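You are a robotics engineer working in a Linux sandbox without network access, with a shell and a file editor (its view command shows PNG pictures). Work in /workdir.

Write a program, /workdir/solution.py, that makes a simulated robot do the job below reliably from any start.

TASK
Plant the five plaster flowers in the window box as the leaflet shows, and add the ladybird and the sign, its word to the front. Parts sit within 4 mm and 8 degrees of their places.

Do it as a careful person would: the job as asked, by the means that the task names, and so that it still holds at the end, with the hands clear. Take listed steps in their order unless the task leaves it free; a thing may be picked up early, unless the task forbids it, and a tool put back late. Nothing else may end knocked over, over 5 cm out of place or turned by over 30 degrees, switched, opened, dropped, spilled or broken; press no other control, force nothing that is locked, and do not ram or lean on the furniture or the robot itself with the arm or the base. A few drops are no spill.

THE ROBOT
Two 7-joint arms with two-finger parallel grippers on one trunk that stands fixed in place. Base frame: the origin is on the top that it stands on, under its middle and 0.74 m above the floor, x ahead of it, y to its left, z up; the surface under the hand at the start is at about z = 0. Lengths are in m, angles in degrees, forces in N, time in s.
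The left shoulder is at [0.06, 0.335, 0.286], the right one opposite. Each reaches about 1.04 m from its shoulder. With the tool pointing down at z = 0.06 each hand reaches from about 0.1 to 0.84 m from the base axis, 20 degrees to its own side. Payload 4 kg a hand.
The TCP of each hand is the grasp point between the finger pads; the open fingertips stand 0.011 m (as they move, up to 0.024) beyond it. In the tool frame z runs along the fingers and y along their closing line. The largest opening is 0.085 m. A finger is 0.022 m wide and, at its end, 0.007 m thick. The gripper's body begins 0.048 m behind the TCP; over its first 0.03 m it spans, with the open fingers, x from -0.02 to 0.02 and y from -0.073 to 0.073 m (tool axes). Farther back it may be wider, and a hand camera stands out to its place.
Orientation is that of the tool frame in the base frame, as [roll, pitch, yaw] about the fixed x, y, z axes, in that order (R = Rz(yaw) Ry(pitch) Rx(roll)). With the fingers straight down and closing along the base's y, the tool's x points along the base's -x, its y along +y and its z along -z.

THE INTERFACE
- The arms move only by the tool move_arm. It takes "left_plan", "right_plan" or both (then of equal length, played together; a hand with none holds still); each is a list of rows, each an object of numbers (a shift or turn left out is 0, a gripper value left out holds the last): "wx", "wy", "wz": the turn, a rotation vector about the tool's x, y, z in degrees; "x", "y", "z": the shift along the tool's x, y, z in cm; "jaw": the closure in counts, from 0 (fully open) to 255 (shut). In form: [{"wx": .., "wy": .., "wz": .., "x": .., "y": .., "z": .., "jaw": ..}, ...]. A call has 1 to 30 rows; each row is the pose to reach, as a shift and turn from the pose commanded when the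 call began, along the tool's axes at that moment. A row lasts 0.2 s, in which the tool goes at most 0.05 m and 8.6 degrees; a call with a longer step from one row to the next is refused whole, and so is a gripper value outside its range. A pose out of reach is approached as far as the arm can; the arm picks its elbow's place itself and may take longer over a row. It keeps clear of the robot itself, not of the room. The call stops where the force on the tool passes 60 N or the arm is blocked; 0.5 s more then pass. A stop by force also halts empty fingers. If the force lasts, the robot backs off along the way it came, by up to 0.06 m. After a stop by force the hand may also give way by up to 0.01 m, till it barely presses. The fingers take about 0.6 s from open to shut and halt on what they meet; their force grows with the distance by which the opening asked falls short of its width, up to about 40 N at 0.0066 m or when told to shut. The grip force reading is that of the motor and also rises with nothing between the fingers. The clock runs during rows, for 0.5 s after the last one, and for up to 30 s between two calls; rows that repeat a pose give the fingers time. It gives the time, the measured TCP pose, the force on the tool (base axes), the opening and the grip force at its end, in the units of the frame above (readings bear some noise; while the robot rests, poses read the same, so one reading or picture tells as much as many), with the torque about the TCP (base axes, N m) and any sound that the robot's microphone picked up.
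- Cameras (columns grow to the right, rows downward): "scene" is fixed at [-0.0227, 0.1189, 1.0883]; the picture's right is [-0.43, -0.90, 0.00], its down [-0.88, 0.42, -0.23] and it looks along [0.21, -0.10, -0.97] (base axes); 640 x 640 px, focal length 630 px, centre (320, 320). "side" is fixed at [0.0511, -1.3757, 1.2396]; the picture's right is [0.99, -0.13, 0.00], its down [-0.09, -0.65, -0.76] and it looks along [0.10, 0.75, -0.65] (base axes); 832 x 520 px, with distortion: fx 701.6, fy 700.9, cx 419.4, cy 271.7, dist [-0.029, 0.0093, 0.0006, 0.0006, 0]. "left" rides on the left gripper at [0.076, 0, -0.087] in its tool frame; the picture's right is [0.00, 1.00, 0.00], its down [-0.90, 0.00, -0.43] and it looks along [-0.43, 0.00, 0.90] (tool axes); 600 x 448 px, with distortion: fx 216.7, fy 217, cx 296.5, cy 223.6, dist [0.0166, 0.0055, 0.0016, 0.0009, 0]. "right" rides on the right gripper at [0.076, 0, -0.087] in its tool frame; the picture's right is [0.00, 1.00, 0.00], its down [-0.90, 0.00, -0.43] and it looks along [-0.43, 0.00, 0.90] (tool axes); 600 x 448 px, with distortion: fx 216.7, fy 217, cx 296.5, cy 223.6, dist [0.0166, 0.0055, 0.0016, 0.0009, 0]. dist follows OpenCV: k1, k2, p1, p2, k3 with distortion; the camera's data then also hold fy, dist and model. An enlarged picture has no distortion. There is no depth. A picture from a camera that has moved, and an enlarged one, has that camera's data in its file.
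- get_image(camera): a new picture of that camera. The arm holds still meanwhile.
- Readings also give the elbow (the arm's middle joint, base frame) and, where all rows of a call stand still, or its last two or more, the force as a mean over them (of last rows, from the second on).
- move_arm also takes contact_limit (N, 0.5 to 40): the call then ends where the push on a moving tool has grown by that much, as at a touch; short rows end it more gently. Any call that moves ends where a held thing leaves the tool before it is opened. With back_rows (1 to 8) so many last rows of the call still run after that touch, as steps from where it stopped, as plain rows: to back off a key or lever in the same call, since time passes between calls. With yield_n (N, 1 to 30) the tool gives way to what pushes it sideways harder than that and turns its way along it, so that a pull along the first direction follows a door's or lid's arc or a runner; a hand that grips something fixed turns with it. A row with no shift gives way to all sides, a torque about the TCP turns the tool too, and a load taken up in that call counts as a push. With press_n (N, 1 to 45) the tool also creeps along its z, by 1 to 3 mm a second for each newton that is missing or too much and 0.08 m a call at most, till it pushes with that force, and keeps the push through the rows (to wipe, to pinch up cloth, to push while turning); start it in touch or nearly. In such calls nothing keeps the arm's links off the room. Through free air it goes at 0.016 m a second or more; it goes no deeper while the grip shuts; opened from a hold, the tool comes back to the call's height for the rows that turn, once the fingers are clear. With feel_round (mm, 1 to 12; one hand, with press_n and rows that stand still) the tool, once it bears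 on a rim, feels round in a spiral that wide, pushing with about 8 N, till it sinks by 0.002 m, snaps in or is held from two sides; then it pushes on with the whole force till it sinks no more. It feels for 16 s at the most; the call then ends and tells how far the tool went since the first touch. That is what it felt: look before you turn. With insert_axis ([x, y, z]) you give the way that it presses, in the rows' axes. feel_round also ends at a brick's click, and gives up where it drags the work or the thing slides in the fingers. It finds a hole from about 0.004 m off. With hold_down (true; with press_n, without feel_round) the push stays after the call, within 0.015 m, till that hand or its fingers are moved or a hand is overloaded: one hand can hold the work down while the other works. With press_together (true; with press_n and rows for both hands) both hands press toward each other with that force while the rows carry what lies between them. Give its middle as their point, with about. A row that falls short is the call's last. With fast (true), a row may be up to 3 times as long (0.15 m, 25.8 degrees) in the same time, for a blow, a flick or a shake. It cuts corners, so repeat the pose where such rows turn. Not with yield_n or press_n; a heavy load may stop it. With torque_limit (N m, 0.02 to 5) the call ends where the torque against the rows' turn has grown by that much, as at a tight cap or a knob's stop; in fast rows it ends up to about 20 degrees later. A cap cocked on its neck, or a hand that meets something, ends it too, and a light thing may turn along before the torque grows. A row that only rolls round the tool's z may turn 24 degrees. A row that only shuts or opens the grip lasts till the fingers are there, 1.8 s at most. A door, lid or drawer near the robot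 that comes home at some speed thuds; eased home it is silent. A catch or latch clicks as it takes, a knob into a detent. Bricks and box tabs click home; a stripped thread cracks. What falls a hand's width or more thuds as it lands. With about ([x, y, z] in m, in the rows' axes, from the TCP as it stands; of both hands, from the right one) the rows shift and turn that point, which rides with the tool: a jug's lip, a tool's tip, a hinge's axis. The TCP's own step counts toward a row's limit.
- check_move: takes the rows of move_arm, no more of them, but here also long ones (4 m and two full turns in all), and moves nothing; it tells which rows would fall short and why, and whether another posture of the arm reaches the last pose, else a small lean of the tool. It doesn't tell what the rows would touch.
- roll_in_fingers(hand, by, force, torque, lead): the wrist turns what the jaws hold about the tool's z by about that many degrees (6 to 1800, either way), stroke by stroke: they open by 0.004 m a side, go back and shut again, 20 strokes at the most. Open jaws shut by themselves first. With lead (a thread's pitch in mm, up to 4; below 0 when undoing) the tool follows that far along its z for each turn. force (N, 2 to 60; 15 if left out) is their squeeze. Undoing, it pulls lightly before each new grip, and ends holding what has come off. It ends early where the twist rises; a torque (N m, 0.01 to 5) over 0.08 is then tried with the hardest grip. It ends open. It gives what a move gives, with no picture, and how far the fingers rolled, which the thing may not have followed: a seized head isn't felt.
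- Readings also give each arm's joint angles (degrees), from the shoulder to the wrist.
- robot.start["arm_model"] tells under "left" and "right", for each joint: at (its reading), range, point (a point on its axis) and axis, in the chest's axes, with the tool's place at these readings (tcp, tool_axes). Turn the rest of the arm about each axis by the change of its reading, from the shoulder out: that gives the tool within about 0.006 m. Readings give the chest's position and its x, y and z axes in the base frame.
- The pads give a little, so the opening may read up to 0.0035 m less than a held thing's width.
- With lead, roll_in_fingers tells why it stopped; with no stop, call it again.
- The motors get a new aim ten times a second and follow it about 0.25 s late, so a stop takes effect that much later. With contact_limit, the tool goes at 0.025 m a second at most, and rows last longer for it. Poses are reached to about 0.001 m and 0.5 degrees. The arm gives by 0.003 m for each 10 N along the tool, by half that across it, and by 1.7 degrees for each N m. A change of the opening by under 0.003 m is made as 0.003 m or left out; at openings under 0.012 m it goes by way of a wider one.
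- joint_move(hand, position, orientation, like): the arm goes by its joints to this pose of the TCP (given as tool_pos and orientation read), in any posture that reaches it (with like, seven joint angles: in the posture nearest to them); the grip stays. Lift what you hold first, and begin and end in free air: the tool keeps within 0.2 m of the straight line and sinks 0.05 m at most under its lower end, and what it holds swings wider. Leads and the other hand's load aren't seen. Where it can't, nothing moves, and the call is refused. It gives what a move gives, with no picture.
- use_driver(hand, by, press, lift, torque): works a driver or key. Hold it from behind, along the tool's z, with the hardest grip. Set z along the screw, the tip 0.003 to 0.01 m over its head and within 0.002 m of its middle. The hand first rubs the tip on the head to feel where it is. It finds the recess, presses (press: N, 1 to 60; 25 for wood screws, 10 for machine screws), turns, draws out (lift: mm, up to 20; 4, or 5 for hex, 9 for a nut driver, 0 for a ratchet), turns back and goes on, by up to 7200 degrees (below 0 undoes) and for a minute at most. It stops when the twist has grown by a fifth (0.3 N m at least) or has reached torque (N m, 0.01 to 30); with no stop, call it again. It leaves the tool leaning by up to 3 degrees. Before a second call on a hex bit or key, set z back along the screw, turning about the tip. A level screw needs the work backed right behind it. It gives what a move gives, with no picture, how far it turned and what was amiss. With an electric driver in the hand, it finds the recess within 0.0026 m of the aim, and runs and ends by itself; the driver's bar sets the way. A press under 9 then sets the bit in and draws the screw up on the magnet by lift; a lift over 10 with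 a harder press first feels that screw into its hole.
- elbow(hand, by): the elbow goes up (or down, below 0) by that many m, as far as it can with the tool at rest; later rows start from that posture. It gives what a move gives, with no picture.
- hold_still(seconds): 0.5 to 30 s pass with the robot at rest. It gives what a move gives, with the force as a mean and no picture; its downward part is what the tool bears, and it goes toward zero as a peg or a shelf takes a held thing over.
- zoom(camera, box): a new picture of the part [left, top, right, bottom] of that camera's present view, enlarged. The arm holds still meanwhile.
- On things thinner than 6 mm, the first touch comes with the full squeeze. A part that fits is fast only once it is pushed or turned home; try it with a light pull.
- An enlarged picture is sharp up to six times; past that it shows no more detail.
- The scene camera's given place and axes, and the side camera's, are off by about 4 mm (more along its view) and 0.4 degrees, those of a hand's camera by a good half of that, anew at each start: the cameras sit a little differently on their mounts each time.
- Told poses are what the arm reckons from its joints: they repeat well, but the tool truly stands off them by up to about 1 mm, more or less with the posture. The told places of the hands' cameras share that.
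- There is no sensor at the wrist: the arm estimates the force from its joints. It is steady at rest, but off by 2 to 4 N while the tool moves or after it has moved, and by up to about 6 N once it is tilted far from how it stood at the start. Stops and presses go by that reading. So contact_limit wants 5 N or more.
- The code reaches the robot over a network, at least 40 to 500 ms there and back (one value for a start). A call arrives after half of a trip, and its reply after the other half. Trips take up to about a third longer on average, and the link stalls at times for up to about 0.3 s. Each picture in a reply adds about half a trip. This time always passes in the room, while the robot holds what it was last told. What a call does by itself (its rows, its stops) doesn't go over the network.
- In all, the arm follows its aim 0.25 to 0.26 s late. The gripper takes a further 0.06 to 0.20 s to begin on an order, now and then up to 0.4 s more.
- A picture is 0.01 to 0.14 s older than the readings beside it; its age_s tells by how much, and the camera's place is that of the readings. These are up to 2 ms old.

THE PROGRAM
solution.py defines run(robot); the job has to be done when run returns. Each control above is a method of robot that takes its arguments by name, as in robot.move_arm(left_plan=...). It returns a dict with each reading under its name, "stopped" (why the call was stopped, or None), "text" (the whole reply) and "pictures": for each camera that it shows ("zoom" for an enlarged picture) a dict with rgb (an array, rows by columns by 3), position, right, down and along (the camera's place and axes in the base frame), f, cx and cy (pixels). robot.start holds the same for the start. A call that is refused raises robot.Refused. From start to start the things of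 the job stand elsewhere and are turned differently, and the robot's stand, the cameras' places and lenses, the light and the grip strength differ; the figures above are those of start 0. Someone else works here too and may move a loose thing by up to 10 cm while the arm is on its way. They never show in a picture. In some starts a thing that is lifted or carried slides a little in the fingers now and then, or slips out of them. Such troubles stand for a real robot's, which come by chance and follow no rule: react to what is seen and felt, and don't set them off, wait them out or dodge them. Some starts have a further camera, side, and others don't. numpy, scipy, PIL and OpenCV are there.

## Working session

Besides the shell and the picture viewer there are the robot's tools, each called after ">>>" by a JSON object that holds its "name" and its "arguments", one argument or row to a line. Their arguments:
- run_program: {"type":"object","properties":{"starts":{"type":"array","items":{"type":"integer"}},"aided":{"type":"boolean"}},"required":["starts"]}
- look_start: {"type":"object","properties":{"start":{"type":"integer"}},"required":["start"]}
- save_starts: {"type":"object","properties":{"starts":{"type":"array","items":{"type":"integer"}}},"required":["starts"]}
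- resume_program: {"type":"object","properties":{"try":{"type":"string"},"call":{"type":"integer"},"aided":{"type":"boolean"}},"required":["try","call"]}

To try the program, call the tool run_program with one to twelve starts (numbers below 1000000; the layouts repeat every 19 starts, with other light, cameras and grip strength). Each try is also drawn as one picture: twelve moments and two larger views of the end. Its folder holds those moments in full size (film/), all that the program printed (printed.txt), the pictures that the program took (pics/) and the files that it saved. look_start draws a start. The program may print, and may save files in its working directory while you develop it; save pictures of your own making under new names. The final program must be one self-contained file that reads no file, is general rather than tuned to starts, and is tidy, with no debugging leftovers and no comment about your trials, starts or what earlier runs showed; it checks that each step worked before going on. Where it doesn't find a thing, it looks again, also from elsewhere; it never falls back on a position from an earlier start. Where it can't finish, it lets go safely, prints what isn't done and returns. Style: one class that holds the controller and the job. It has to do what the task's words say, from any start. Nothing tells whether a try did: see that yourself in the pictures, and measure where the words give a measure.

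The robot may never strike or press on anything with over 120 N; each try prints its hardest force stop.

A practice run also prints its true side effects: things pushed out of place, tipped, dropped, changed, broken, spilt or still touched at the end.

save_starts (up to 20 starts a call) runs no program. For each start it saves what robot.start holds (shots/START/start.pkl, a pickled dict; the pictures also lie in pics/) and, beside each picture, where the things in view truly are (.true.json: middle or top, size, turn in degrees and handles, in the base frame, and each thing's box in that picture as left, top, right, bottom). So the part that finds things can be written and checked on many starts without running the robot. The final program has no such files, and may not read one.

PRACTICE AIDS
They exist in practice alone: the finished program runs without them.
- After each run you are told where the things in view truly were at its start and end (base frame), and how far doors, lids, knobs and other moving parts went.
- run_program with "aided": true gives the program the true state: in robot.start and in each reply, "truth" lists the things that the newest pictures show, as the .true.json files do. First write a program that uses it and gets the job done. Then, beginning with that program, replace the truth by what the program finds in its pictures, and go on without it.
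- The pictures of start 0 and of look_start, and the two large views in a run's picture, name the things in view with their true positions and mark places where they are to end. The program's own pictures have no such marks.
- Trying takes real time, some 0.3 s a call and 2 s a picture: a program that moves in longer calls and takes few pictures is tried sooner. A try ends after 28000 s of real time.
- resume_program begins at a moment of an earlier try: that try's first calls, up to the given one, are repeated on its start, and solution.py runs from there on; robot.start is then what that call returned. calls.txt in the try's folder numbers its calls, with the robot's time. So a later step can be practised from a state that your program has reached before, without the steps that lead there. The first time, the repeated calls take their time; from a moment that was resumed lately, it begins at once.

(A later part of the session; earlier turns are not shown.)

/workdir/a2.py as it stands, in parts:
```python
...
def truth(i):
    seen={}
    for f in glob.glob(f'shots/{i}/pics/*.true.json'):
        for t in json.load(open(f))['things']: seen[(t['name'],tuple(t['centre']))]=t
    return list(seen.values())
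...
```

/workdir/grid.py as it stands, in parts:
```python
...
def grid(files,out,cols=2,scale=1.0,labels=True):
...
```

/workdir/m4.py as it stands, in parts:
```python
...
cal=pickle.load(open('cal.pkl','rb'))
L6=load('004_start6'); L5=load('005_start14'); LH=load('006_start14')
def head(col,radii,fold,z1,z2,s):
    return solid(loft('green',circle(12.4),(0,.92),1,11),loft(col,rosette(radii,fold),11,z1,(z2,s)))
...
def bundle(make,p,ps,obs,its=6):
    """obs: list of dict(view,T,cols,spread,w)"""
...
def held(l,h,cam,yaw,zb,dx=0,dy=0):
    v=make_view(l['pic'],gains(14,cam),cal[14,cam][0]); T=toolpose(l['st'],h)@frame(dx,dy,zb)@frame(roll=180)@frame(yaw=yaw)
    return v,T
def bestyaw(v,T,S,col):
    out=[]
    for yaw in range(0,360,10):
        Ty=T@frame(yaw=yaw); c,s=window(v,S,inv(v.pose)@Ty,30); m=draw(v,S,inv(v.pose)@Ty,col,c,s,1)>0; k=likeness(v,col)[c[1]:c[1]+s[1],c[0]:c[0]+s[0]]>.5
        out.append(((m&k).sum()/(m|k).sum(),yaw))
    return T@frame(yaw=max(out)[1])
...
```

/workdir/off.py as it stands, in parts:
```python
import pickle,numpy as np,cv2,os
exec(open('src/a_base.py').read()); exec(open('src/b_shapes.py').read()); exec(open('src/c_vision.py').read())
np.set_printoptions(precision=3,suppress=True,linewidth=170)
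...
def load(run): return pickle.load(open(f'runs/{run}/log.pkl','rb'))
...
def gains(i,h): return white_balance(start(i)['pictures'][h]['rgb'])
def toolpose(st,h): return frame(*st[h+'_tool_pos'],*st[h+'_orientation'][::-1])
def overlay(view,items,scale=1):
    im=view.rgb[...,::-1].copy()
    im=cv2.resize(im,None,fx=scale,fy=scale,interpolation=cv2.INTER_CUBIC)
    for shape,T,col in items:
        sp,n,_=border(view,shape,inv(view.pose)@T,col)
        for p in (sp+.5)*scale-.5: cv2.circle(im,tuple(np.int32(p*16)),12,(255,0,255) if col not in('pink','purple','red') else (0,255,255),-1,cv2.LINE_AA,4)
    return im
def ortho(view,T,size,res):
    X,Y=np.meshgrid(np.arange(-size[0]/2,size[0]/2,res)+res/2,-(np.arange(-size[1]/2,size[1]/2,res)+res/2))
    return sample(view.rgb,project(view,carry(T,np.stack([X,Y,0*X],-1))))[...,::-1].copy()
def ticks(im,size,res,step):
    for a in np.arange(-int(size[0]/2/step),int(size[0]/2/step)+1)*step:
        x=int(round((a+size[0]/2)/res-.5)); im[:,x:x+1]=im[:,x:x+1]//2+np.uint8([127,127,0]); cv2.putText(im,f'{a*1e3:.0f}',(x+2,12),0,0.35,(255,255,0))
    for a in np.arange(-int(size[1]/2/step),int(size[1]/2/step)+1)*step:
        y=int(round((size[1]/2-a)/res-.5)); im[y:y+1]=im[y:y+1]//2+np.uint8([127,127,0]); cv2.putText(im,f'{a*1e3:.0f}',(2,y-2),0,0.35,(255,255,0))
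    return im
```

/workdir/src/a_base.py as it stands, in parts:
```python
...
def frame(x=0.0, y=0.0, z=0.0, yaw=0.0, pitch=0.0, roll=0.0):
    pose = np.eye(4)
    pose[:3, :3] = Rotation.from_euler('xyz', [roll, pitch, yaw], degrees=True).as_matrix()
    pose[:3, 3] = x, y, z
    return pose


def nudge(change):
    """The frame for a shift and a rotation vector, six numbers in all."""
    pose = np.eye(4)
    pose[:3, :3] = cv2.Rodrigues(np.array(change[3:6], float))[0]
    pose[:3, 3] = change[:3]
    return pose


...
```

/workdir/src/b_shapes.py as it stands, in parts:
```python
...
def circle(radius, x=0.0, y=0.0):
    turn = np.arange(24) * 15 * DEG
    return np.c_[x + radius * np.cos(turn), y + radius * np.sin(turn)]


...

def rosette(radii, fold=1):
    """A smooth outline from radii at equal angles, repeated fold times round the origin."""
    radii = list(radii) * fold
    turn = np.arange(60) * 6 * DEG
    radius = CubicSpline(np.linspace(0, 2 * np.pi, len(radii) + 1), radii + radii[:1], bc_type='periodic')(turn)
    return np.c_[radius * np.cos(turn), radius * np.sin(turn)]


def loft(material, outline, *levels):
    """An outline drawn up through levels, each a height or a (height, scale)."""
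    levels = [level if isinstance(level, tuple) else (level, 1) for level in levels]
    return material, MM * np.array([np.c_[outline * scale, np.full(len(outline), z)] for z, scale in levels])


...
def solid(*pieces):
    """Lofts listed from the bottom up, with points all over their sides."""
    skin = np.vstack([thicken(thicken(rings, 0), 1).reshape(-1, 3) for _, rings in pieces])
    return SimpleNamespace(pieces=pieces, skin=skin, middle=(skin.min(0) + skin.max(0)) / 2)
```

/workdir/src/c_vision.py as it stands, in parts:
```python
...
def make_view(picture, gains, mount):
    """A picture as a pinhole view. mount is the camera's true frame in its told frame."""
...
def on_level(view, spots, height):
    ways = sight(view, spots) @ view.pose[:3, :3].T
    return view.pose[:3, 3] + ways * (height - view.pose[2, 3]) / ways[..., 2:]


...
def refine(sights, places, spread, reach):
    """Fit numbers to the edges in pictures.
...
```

View /workdir/v/a.png

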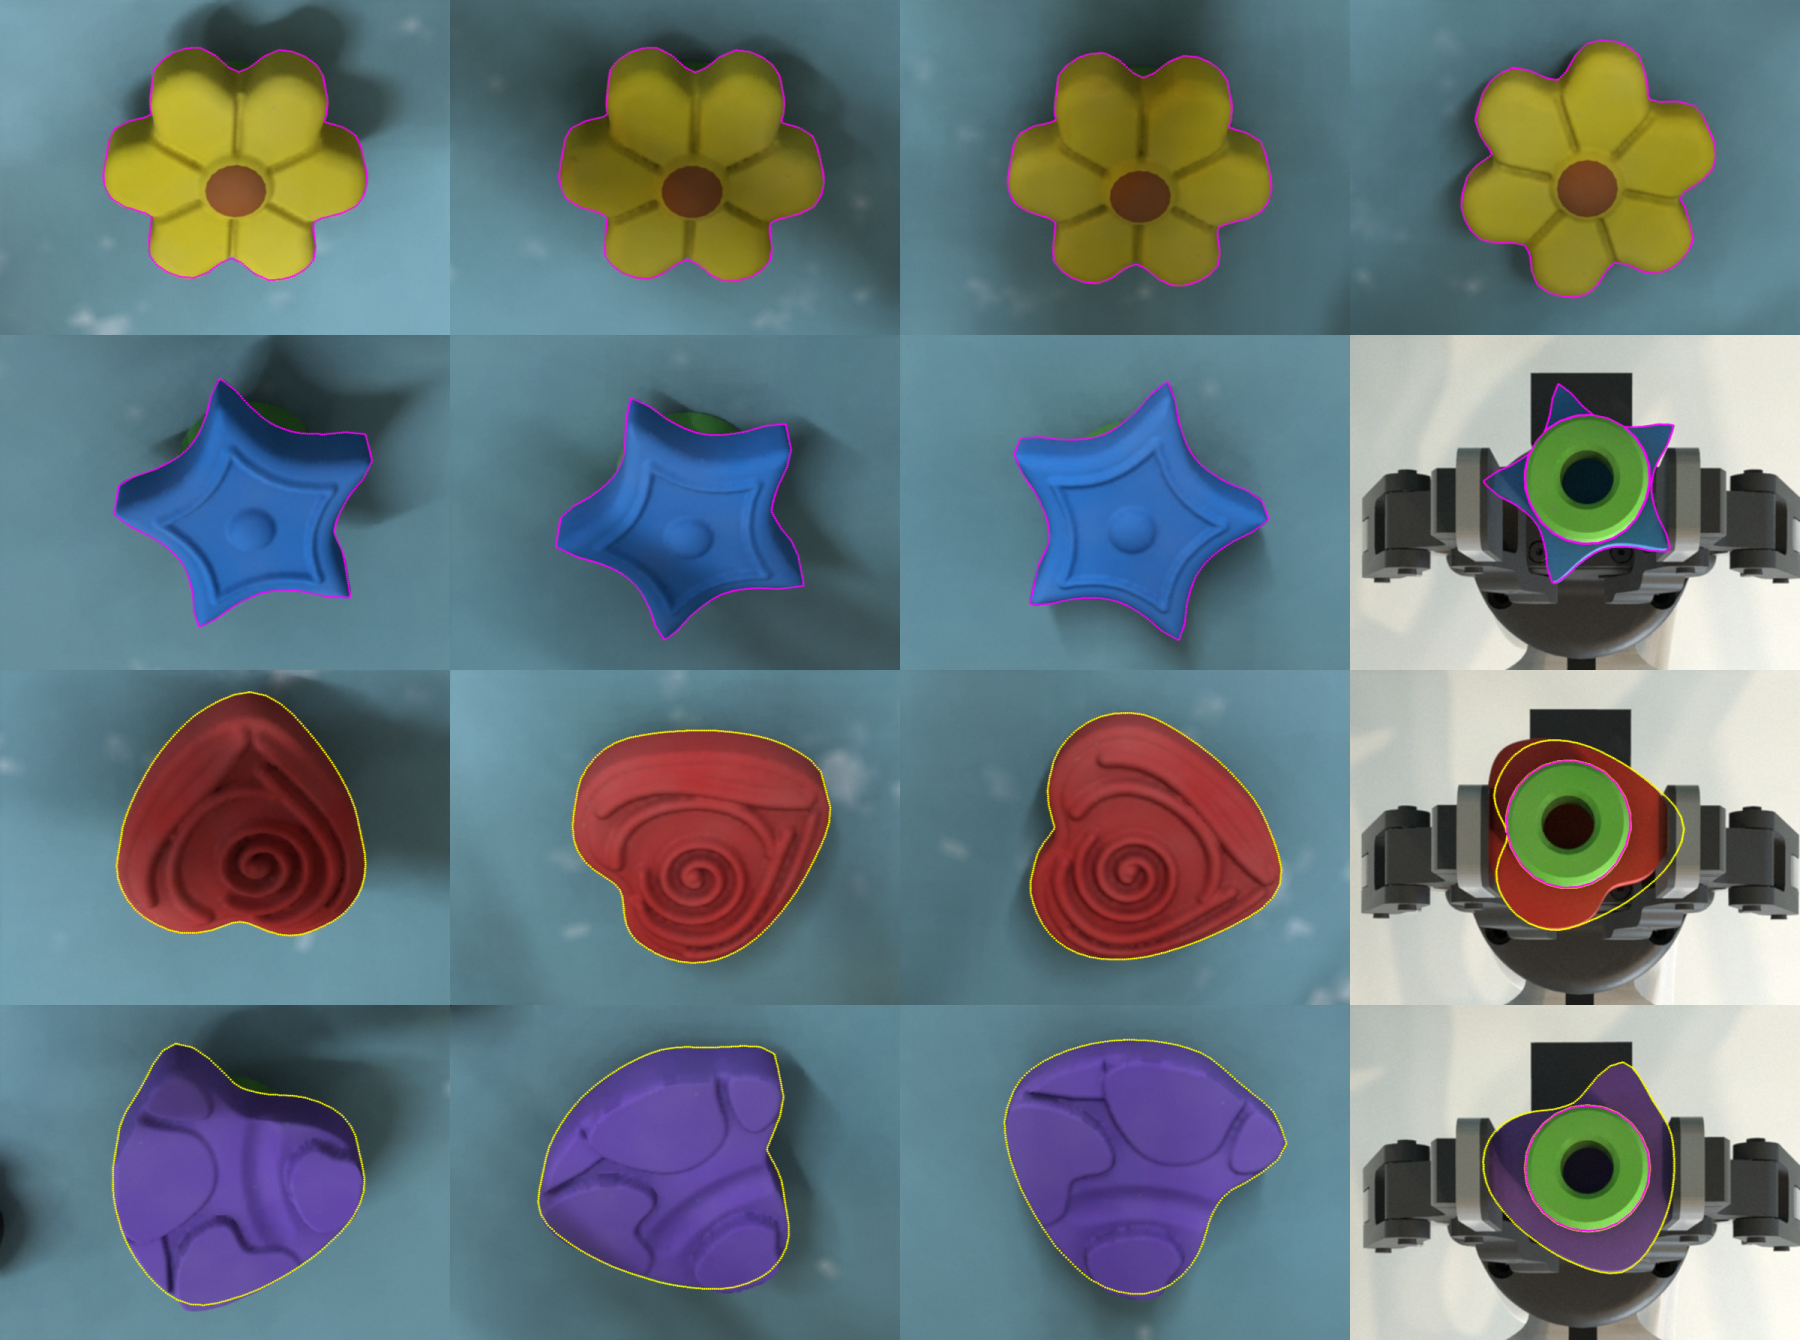

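```bash
cd /workdir; python3 - <<'E'
s=open('src/b_shapes.py').read()
s=s.replace('''def rosette(radii, fold=1):
    """A smooth outline from radii at equal angles, repeated fold times round the origin."""
    radii = list(radii) * fold
    turn = np.arange(60) * 6 * DEG
    radius = CubicSpline(np.linspace(0, 2 * np.pi, len(radii) + 1), radii + radii[:1], bc_type='periodic')(turn)
    return np.c_[radius * np.cos(turn), radius * np.sin(turn)]
''','''def all_round(values):
    """Values at equal angles, smoothly refined to one every six degrees."""
    values = list(values)
    return CubicSpline(np.linspace(0, 60, len(values) + 1), values + values[:1], bc_type='periodic')(np.arange(60))


def rosette(radii, fold=1):
    """A smooth outline from radii at equal angles, repeated fold times round the origin."""
    turn = np.arange(60) * 6 * DEG
    return all_round(list(radii) * fold)[:, None] * np.c_[np.cos(turn), np.sin(turn)]
''')
open('src/b_shapes.py','w').write(s)
E
cat > m5.py <<'E'
from m4 import *
H=pickle.load(open('heads.pkl','rb')); ims=[]
for n,off,yaw,dxy in (('red',(-1.1,-1.3),180,(-.003,.0015)),('purple',(2,.7),None,(-.001,-.002))):
    t=[t for t in truth(6) if t['name'].startswith(n)][0]
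    V6=[make_view(l['pic'],gains(6,'right'),cal[6,'right'][0]) for l in L6 if l['tag']==n]
    T=frame(*t['centre'][:2],0,t['yaw'])@frame(off[0]*MM,off[1]*MM)
    if n=='red': make=lambda p:head(n,p[3:],1,p[0],p[1],p[2]/20); p=H[n]; ps=np.full(33,2.)
    else:
        make=lambda p:head(n,p[12:],1,all_round(p[:10])-1,all_round(p[:10]),p[11]/20); p=np.r_[np.full(10,22.5),0,19,H[n][3:]]; ps=np.r_[np.full(10,1.5),.001,.5,np.full(30,2.)]
    obs=[dict(view=v,T=T,cols=[n],spread=[.002,.002,.0003,.002,.002,.01],tag='table') for v in V6]
    for l in LH:
        if l['tag']==n+'_under':
            v,Th=held(l,'left','right',0,.0315); Th=Th@frame(*dxy)
            Th=bestyaw(v,Th,make(p),n) if yaw is None else Th@frame(yaw=yaw)
            obs.append(dict(view=v,T=Th,cols=[n,'green'],spread=[.004,.004,.002,.02,.02,.2],tag=l['tag'],w=2))
    p,S=bundle(make,p,ps,obs,8); print(n,p.round(1).tolist())
    for o in obs[-4:]: ims.append(overlay(o['view'],[(S,o['T']@nudge(o['x']),c) for c in o['cols']]))
# leaf
def blade(p):
    x=np.array([0,.15,.35,.55,.75,.9,1])*(p[0]-8)+8; w=np.r_[p[1:7],0]
    return np.r_[np.c_[x,-w],np.c_[x,w][-2::-1]]
def leaf(p): return solid(loft('green',circle(p[7]),(0,.9),1,p[8]-.5,(p[8],.95)),*[loft('green',blade(p)*s,p[9],p[10]) for s in(1,-1)])
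t=[t for t in truth(14) if t['name'].startswith('leaf') and abs(t['centre'][1]+.077)<.01][0]
V=[make_view(l['pic'],gains(14,'right'),cal[14,'right'][0]) for l in L5 if l['tag']=='leaf']
obs=[dict(view=v,T=frame(*t['centre'][:2],0,t['yaw']),cols=['green'],spread=[.002,.002,.0003,.002,.002,.02],tag='table') for v in V]
p,S=bundle(leaf,[28,4,6.2,7.5,7.2,5,2.5,10.4,12.5,6,12],np.full(11,1.),obs,8); print(blade(p).round(1).tolist())
for o in obs[-4:]: ims.append(overlay(o['view'],[(S,o['T']@nudge(o['x']),c) for c in o['cols']]))
V=[make_view(l['pic'],gains(14,'right'),cal[14,'right'][0]) for l in L5 if l['tag']=='lady']
for k in (0,1): ims.append(ticks(ortho(V[k],frame(.2497,-.1138,.019,15),(.06,.0448),.0001),(.06,.0448),.0001,.005))
l=[l for l in load('005_start14') if l['tag']=='leaflet'][1]
a=l['pic']['rgb'][::-1,::-1,::-1]
ims+= [cv2.resize(a[190:360,70:300],(600,448),interpolation=cv2.INTER_CUBIC),cv2.resize(a[190:360,270:500],(600,448),interpolation=cv2.INTER_CUBIC)]
grid(ims,'v/a.png',4,0.75)
E
time python3 m5.py
```

```text
0.02/1.00 0.02/1.00 0.02/1.00 0.03/1.00 0.03/1.00 0.02/1.00 0.02/1.00 0.14/0.81 0.05/1.00
p [19.4, 20.16, 19.54, 20.17, 19.32, 18.94, 19.11, 19.81, 20.86, 21.37, 21.19, 20.4, 18.98, 16.68, 13.86, 13.35, 15.13, 17.37, 18.45, 19.27, 19.68, 19.49, 18.87, 18.23, 17.75, 17.63, 17.96, 18.85, 20.41, 22.68, 23.89, 22.89, 21.47]
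    table [ 0.4991 -0.1693 -0.0477] [-0.0001  0.0013 -0.1214]
    table [ 0.0575  0.0893 -0.1299] [-0.0066 -0.0216 -0.1328]
    table [ 0.2439  0.0733 -0.1597] [ 0.008  -0.0138 -0.1121]
    table [ 0.5424 -0.2154 -0.4922] [ 0.0234 -0.0254 -0.1809]
    table [ 0.4961  0.0731 -0.3457] [-0.0144 -0.0258 -0.1883]
    table [ 0.8906  0.0131 -0.3071] [-0.0109 -0.0103 -0.2853]
    table [ 0.539   0.0124 -0.1197] [-0.0023 -0.0164 -0.1258]
    red_under [-0.4943  0.1595 -1.7777] [ 0.3719 -1.1222  7.1478]
red [19.4, 20.2, 19.5, 20.2, 19.3, 18.9, 19.1, 19.8, 20.9, 21.4, 21.2, 20.4, 19.0, 16.7, 13.9, 13.4, 15.1, 17.4, 18.5, 19.3, 19.7, 19.5, 18.9, 18.2, 17.7, 17.6, 18.0, 18.8, 20.4, 22.7, 23.9, 22.9, 21.5]
0.06/1.00 0.06/1.00 0.04/1.00 0.06/1.00 0.08/1.00 0.06/1.00 0.05/1.00 0.07/1.00 0.05/1.00
p [23.94, 21.73, 22.75, 22.35, 21.42, 23.35, 21.71, 21.06, 22.15, 23.3, 0.0, 19.4, 17.92, 18.01, 18.44, 19.13, 20.19, 21.41, 22.02, 20.83, 19.4, 18.49, 18.09, 18.12, 18.61, 19.48, 20.63, 21.7, 22.02, 21.15, 19.3, 17.11, 15.15, 14.56, 15.59, 19.83, 23.89, 22.09, 20.08, 19.37, 19.0, 18.14]
    table [-0.2036  0.0515 -0.2776] [ 0.0096 -0.0078 -0.3879]
    table [-0.0547  0.8091 -0.3476] [ 0.0452 -0.0183 -0.5403]
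    table [-0.4321  0.3415 -0.0425] [-0.0208 -0.004  -0.1235]
    table [-0.1828  0.1833 -0.2923] [ 0.0016 -0.01   -0.2206]
    table [ 0.0837 -0.1121 -0.3407] [-0.0009  0.027  -0.0417]
    table [ 0.4762  0.0838 -0.1836] [-0.0409  0.0045 -0.3118]
    table [ 0.4554  0.2361 -0.2765] [ 0.0211  0.0149 -0.2649]
    purple_under [-0.1514  1.3022 -3.2489] [2.1786 1.2046 0.0951]
purple [23.9, 21.7, 22.8, 22.3, 21.4, 23.4, 21.7, 21.1, 22.2, 23.3, 0.0, 19.4, 17.9, 18.0, 18.4, 19.1, 20.2, 21.4, 22.0, 20.8, 19.4, 18.5, 18.1, 18.1, 18.6, 19.5, 20.6, 21.7, 22.0, 21.2, 19.3, 17.1, 15.1, 14.6, 15.6, 19.8, 23.9, 22.1, 20.1, 19.4, 19.0, 18.1]

p [28.0, 4.0, 6.2, 7.5, 7.2, 5.0, 2.5, 10.4, 12.5, 6.0, 12.0]
    table [0. 0. 0.] [0. 0. 0.]
    table [0. 0. 0.] [0. 0. 0.]
    table [0. 0. 0.] [0. 0. 0.]
    table [0. 0. 0.] [0. 0. 0.]
    table [0. 0. 0.] [0. 0. 0.]
    table [0. 0. 0.] [0. 0. 0.]
    table [0. 0. 0.] [0. 0. 0.]
[[8.0, -4.0], [11.0, -6.2], [15.0, -7.5], [19.0, -7.2], [23.0, -5.0], [26.0, -2.5], [28.0, -0.0], [26.0, 2.5], [23.0, 5.0], [19.0, 7.2], [15.0, 7.5], [11.0, 6.2], [8.0, 4.0]]
real	0m10.579s
user	0m19.073s
sys	0m0.307s
```

View /workdir/v/a.png

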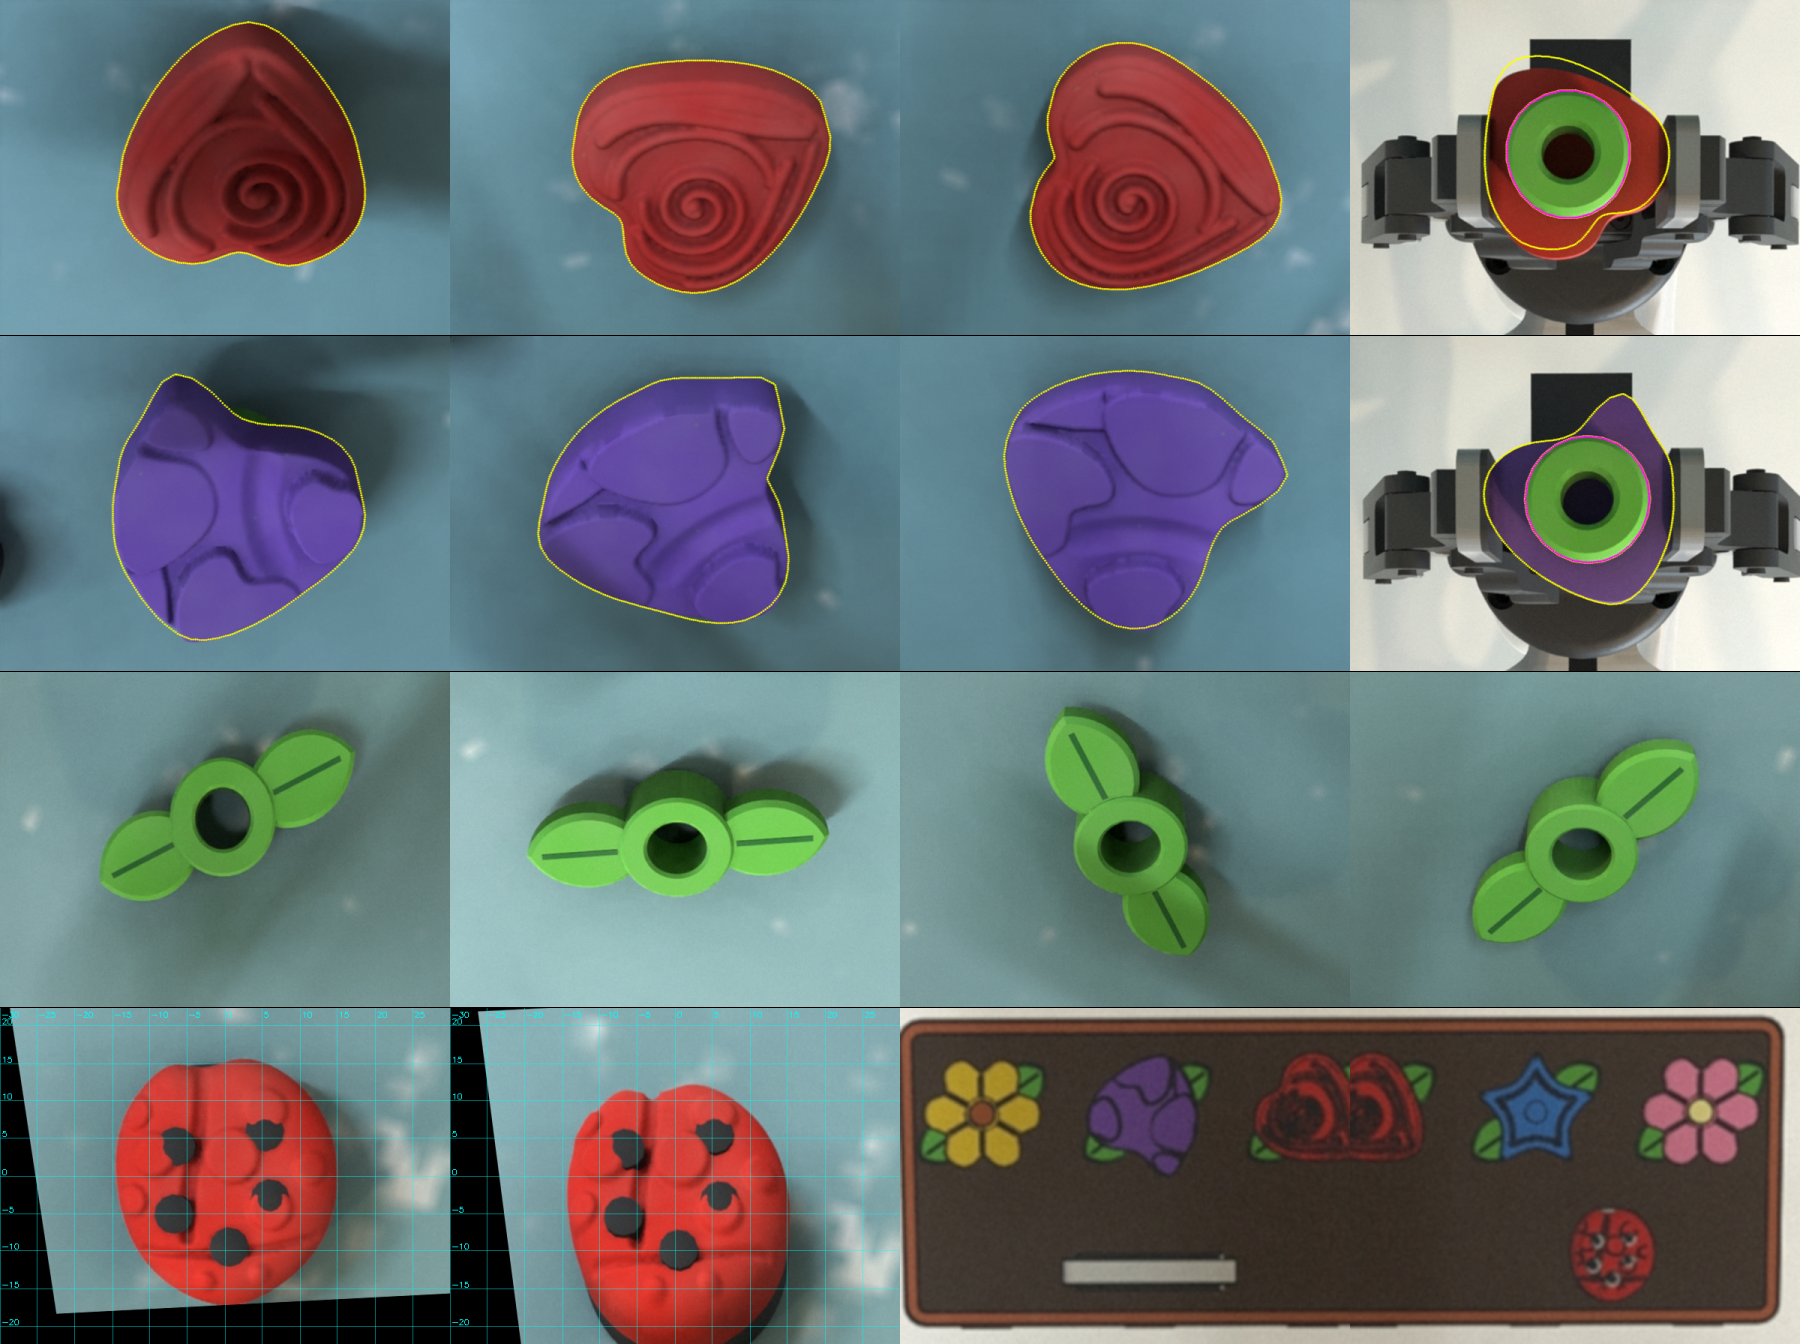

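```bash
cd /workdir; cat > m6.py <<'E'
from m4 import *
H=pickle.load(open('heads.pkl','rb')); ims=[]
n='red'
t=[t for t in truth(6) if t['name'].startswith(n)][0]
V6=[make_view(l['pic'],gains(6,'right'),cal[6,'right'][0]) for l in L6 if l['tag']==n]
T=frame(*t['centre'][:2],0,t['yaw'])@frame(-1.1*MM,-1.3*MM)
make=lambda p:head(n,p[3:],1,p[0],p[1],p[2]/20); p=H[n].copy(); ps=np.full(33,2.)
l=[l for l in LH if l['tag']=='red_under'][0]
v,Th=held(l,'left','right',0,.0335); Th=Th@frame(-.003,.0015)@frame(yaw=180)
S=make(p); P=solid(S.pieces[1]); C=solid(S.pieces[0])
def f1(S,col,T0):
    x,c=refine([(v,S,col)],lambda x:[inv(v.pose)@T0@nudge(x)],[.005,.005,.0005,.001,.001,.2],.004); print(x[:3]*1e3,x[3:]/DEG,c); return T0@nudge(x)
Tp=f1(P,n,f1(P,n,Th)); Tc=f1(C,'green',Th); off=gap(Tp,Tc)[:2]; print('offset',off*1e3)
o=rosette(p[3:])-off*1e3; a=np.arctan2(o[:,1],o[:,0])%(2*np.pi); p[3:]=np.interp(np.arange(30)*12*DEG,a,norm(o,axis=1),period=2*np.pi)
obs=[dict(view=w,T=T@frame(*off),cols=[n],spread=[.002,.002,.0003,.002,.002,.01],tag='table') for w in V6]+[dict(view=v,T=Tp@frame(*off),cols=[n,'green'],spread=[.004,.004,.002,.02,.02,.2],tag='under',w=2)]
p,S=bundle(make,p,ps,obs,8); print(n,p.round(1).tolist())
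for o in obs[-2:]: ims.append(overlay(o['view'],[(S,o['T']@nudge(o['x']),c) for c in o['cols']]))
def blade(p):
    x=np.array([0,.15,.35,.55,.75,.9,1])*(p[0]-8)+8; w=np.r_[p[1:7],0]
    return np.r_[np.c_[x,-w],np.c_[x,w][-2::-1]]
def leaf(p): return solid(loft('green',circle(p[7]),(0,.9),1,p[8]-.5,(p[8],.95)),*[loft('green',blade(p)*s,p[9],p[10]) for s in(1,-1)])
V=[make_view(l['pic'],gains(14,'right'),cal[14,'right'][0]) for l in L5 if l['tag']=='leaf']
c=on_level(V[0],V[0].size/2,.01); t=min(truth(14),key=lambda t:norm(np.array(t['centre'])-c)); print(t)
obs=[dict(view=v,T=frame(*t['centre'][:2],0,t['yaw']),cols=['green'],spread=[.002,.002,.0003,.002,.002,.02],tag='table') for v in V]
p,S=bundle(leaf,[28,4,6.2,7.5,7.2,5,2.5,10.4,12.5,6,12],np.full(11,1.),obs,8); print(blade(p).round(1).tolist())
for o in obs[-2:]: ims.append(overlay(o['view'],[(S,o['T']@nudge(o['x']),c) for c in o['cols']]))
# ladybird
def lady(p):
    o=rosette(p[:20])
    return solid(loft('black',o,0,7),loft('red',o,7,p[20],(p[21],p[22]/20),(p[23],p[24]/20)),*[loft('black',circle(*p[26+3*k:29+3*k]),p[25]) for k in range(5)])
p=np.r_[np.hypot(1/np.hypot(np.cos(np.arange(20)*18*DEG)/15,np.sin(np.arange(20)*18*DEG)/16.5),0),13,16.5,18,18.5,14,19,2.3,-6.3,4,2.5,-6.7,-5.2,2.5,.5,-9.6,2.1,5.2,5.5,2.1,5.8,-2.4]
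V=[make_view(l['pic'],gains(14,'right'),cal[14,'right'][0]) for l in L5 if l['tag']=='lady']
obs=[dict(view=v,T=frame(.2497,-.1138,0,15),cols=['red'],spread=[.002,.002,.0003,.002,.002,.003],tag='table') for v in V]
p,S=bundle(lady,p,np.full(len(p),1.5),obs,8); print(p.round(1).tolist()); pickle.dump(p,open('lady.pkl','wb'))
for o in obs[-3:]: ims.append(overlay(o['view'],[(S,o['T']@nudge(o['x']),c) for c in o['cols']]))
l=[l for l in LH if l['tag']=='lady_under'][0]; v,Th=held(l,'left','right',0,.027)
im=ortho(v,Th,(.06,.0448),.0001); im=np.uint8(255*(im/255.)**.5); ims.append(ticks(im,(.06,.0448),.0001,.005))
# stem, sign
for tag,k,P,size,res in (('stem_side',1,frame(z=.05)@frame(roll=-90),(.16,.1195),.16/600),('stem_side',2,frame(z=.09)@frame(roll=-90),(.06,.0448),.0001),('sign_side',1,frame(z=.03)@frame(roll=-90),(.08,.06),.08/600),('sign_side',0,frame(z=.03)@frame(yaw=90,roll=-90),(.08,.06),.08/600)):
    l=[l for l in LH if l['tag']==tag][k]; v=make_view(l['pic'],gains(14,'right'),cal[14,'right'][0])
    ims.append(ticks(ortho(v,toolpose(l['st'],'left')@P,size,res),size,res,.005 if size[0]<.1 else .01))
grid(ims,'v/a.png',3,1)
E
time python3 m6.py
```

```text
[-3.1471  0.6957 -0.044 ] [ 0.0003 -0.0003  0.7442] [np.float64(0.9364161849710982)]
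[-0.0042  0.0054 -0.035 ] [ 0.0003 -0.0001  0.0282] [np.float64(0.9335260115606936)]
[-0.6333  0.1382 -0.0312] [-0.0003  0.0006 -2.1883] [np.float64(1.0)]
offset [ 2.5103 -0.5967]
0.02/1.00 0.02/1.00 0.02/1.00 0.03/1.00 0.03/1.00 0.03/1.00 0.02/1.00 0.07/1.00 0.04/1.00
p [19.49, 20.48, 19.36, 18.13, 17.46, 17.22, 17.48, 18.28, 19.64, 20.99, 21.58, 21.55, 20.77, 19.3, 16.59, 15.24, 17.11, 19.64, 20.73, 21.39, 21.34, 20.53, 19.42, 18.35, 17.58, 17.25, 17.43, 18.14, 19.48, 21.26, 21.69, 20.56, 19.26]
    table [ 0.1381 -0.1598  0.0015] [ 0.      0.0005 -0.0485]
    table [-0.3251  0.0963 -0.1526] [-0.0112 -0.017  -0.0519]
    table [-0.1297  0.0791 -0.2326] [-0.0154  0.0065 -0.1193]
    table [ 0.1764 -0.2379 -0.4855] [ 0.0243 -0.009  -0.083 ]
    table [ 0.1808  0.0485 -0.2943] [ 0.0034 -0.0272 -0.1701]
    table [ 0.5442  0.0288 -0.3171] [ 0.0007 -0.0157 -0.173 ]
    table [ 0.1896  0.0563 -0.0813] [ 0.0002 -0.0163 -0.0552]
    under [-0.1655  0.0112 -0.503 ] [-0.0088  0.74   -0.3083]
red [19.5, 20.5, 19.4, 18.1, 17.5, 17.2, 17.5, 18.3, 19.6, 21.0, 21.6, 21.6, 20.8, 19.3, 16.6, 15.2, 17.1, 19.6, 20.7, 21.4, 21.3, 20.5, 19.4, 18.3, 17.6, 17.2, 17.4, 18.1, 19.5, 21.3, 21.7, 20.6, 19.3]
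{'name': 'leaf pair', 'centre': [0.421, -0.077, 0.007], 'size': [0.056, 0.021, 0.013], 'yaw': 150.0, 'tilt': 0, 'foot_top_z': [0.0, 0.013]}
0.04/1.00 0.05/1.00 0.04/1.00 0.04/1.00 0.04/1.00 0.04/1.00 0.05/1.00
p [28.16, 4.98, 6.87, 8.04, 7.82, 6.18, 3.53, 10.53, 12.98, 6.74, 11.05]
    table [ 0.6051 -1.5358  0.0947] [ 0.0078  0.0006 -0.0208]
    table [ 0.5837 -0.8479 -0.0519] [-0.0235 -0.0017 -0.0824]
    table [ 0.2565 -1.2751 -0.223 ] [ 0.0087  0.0224 -0.0626]
    table [ 0.1828 -1.5525  0.1388] [ 0.0006  0.0105 -0.054 ]
    table [ 0.3746 -1.6009 -0.359 ] [ 0.0128  0.0109 -0.1077]
    table [ 0.7746 -1.6225 -0.2396] [ 0.0109 -0.017  -0.1332]
    table [ 0.8289 -1.4946 -0.2594] [-0.0292 -0.0066 -0.1255]
[[8.0, -5.0], [11.0, -6.9], [15.1, -8.0], [19.1, -7.8], [23.1, -6.2], [26.1, -3.5], [28.2, -0.0], [26.1, 3.5], [23.1, 6.2], [19.1, 7.8], [15.1, 8.0], [11.0, 6.9], [8.0, 5.0]]
0.05/1.00 0.06/1.00 0.06/1.00 0.04/1.00 0.06/1.00 0.05/1.00 0.05/1.00
p [15.39, 15.48, 15.85, 16.16, 16.56, 15.9, 15.93, 17.28, 16.6, 16.01, 15.36, 15.46, 15.96, 16.77, 17.45, 18.0, 17.28, 16.44, 15.96, 15.51, 13.06, 15.25, 19.08, 18.5, 14.0, 19.26, 2.35, -6.24, 4.24, 2.61, -6.76, -4.9, 2.58, 0.54, -9.31, 2.14, 5.63, 5.65, 2.1, 6.0, -2.29]
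    table [ 0.0121 -0.1825 -0.3079] [0.0124 0.0013 0.0297]
    table [-0.0295 -0.7386  0.0035] [ 0.0007 -0.0016  0.0433]
    table [ 0.3153 -0.6089 -0.1023] [ 0.0109 -0.0092  0.0069]
    table [-0.0198  0.129  -0.1486] [ 0.0062 -0.0131 -0.0004]
    table [ 0.4147 -0.2538 -0.1581] [-0.0062 -0.0167 -0.0086]
    table [-0.0452  0.5594 -0.147 ] [ 0.009  -0.0024 -0.0468]
    table [-0.7139  0.2651 -0.0578] [ 0.026  -0.0032 -0.0373]
[15.4, 15.5, 15.9, 16.2, 16.6, 15.9, 15.9, 17.3, 16.6, 16.0, 15.4, 15.5, 16.0, 16.8, 17.5, 18.0, 17.3, 16.4, 16.0, 15.5, 13.1, 15.2, 19.1, 18.5, 14.0, 19.3, 2.3, -6.2, 4.2, 2.6, -6.8, -4.9, 2.6, 0.5, -9.3, 2.1, 5.6, 5.7, 2.1, 6.0, -2.3]
real	0m13.811s
user	0m23.394s
sys	0m0.494s
```

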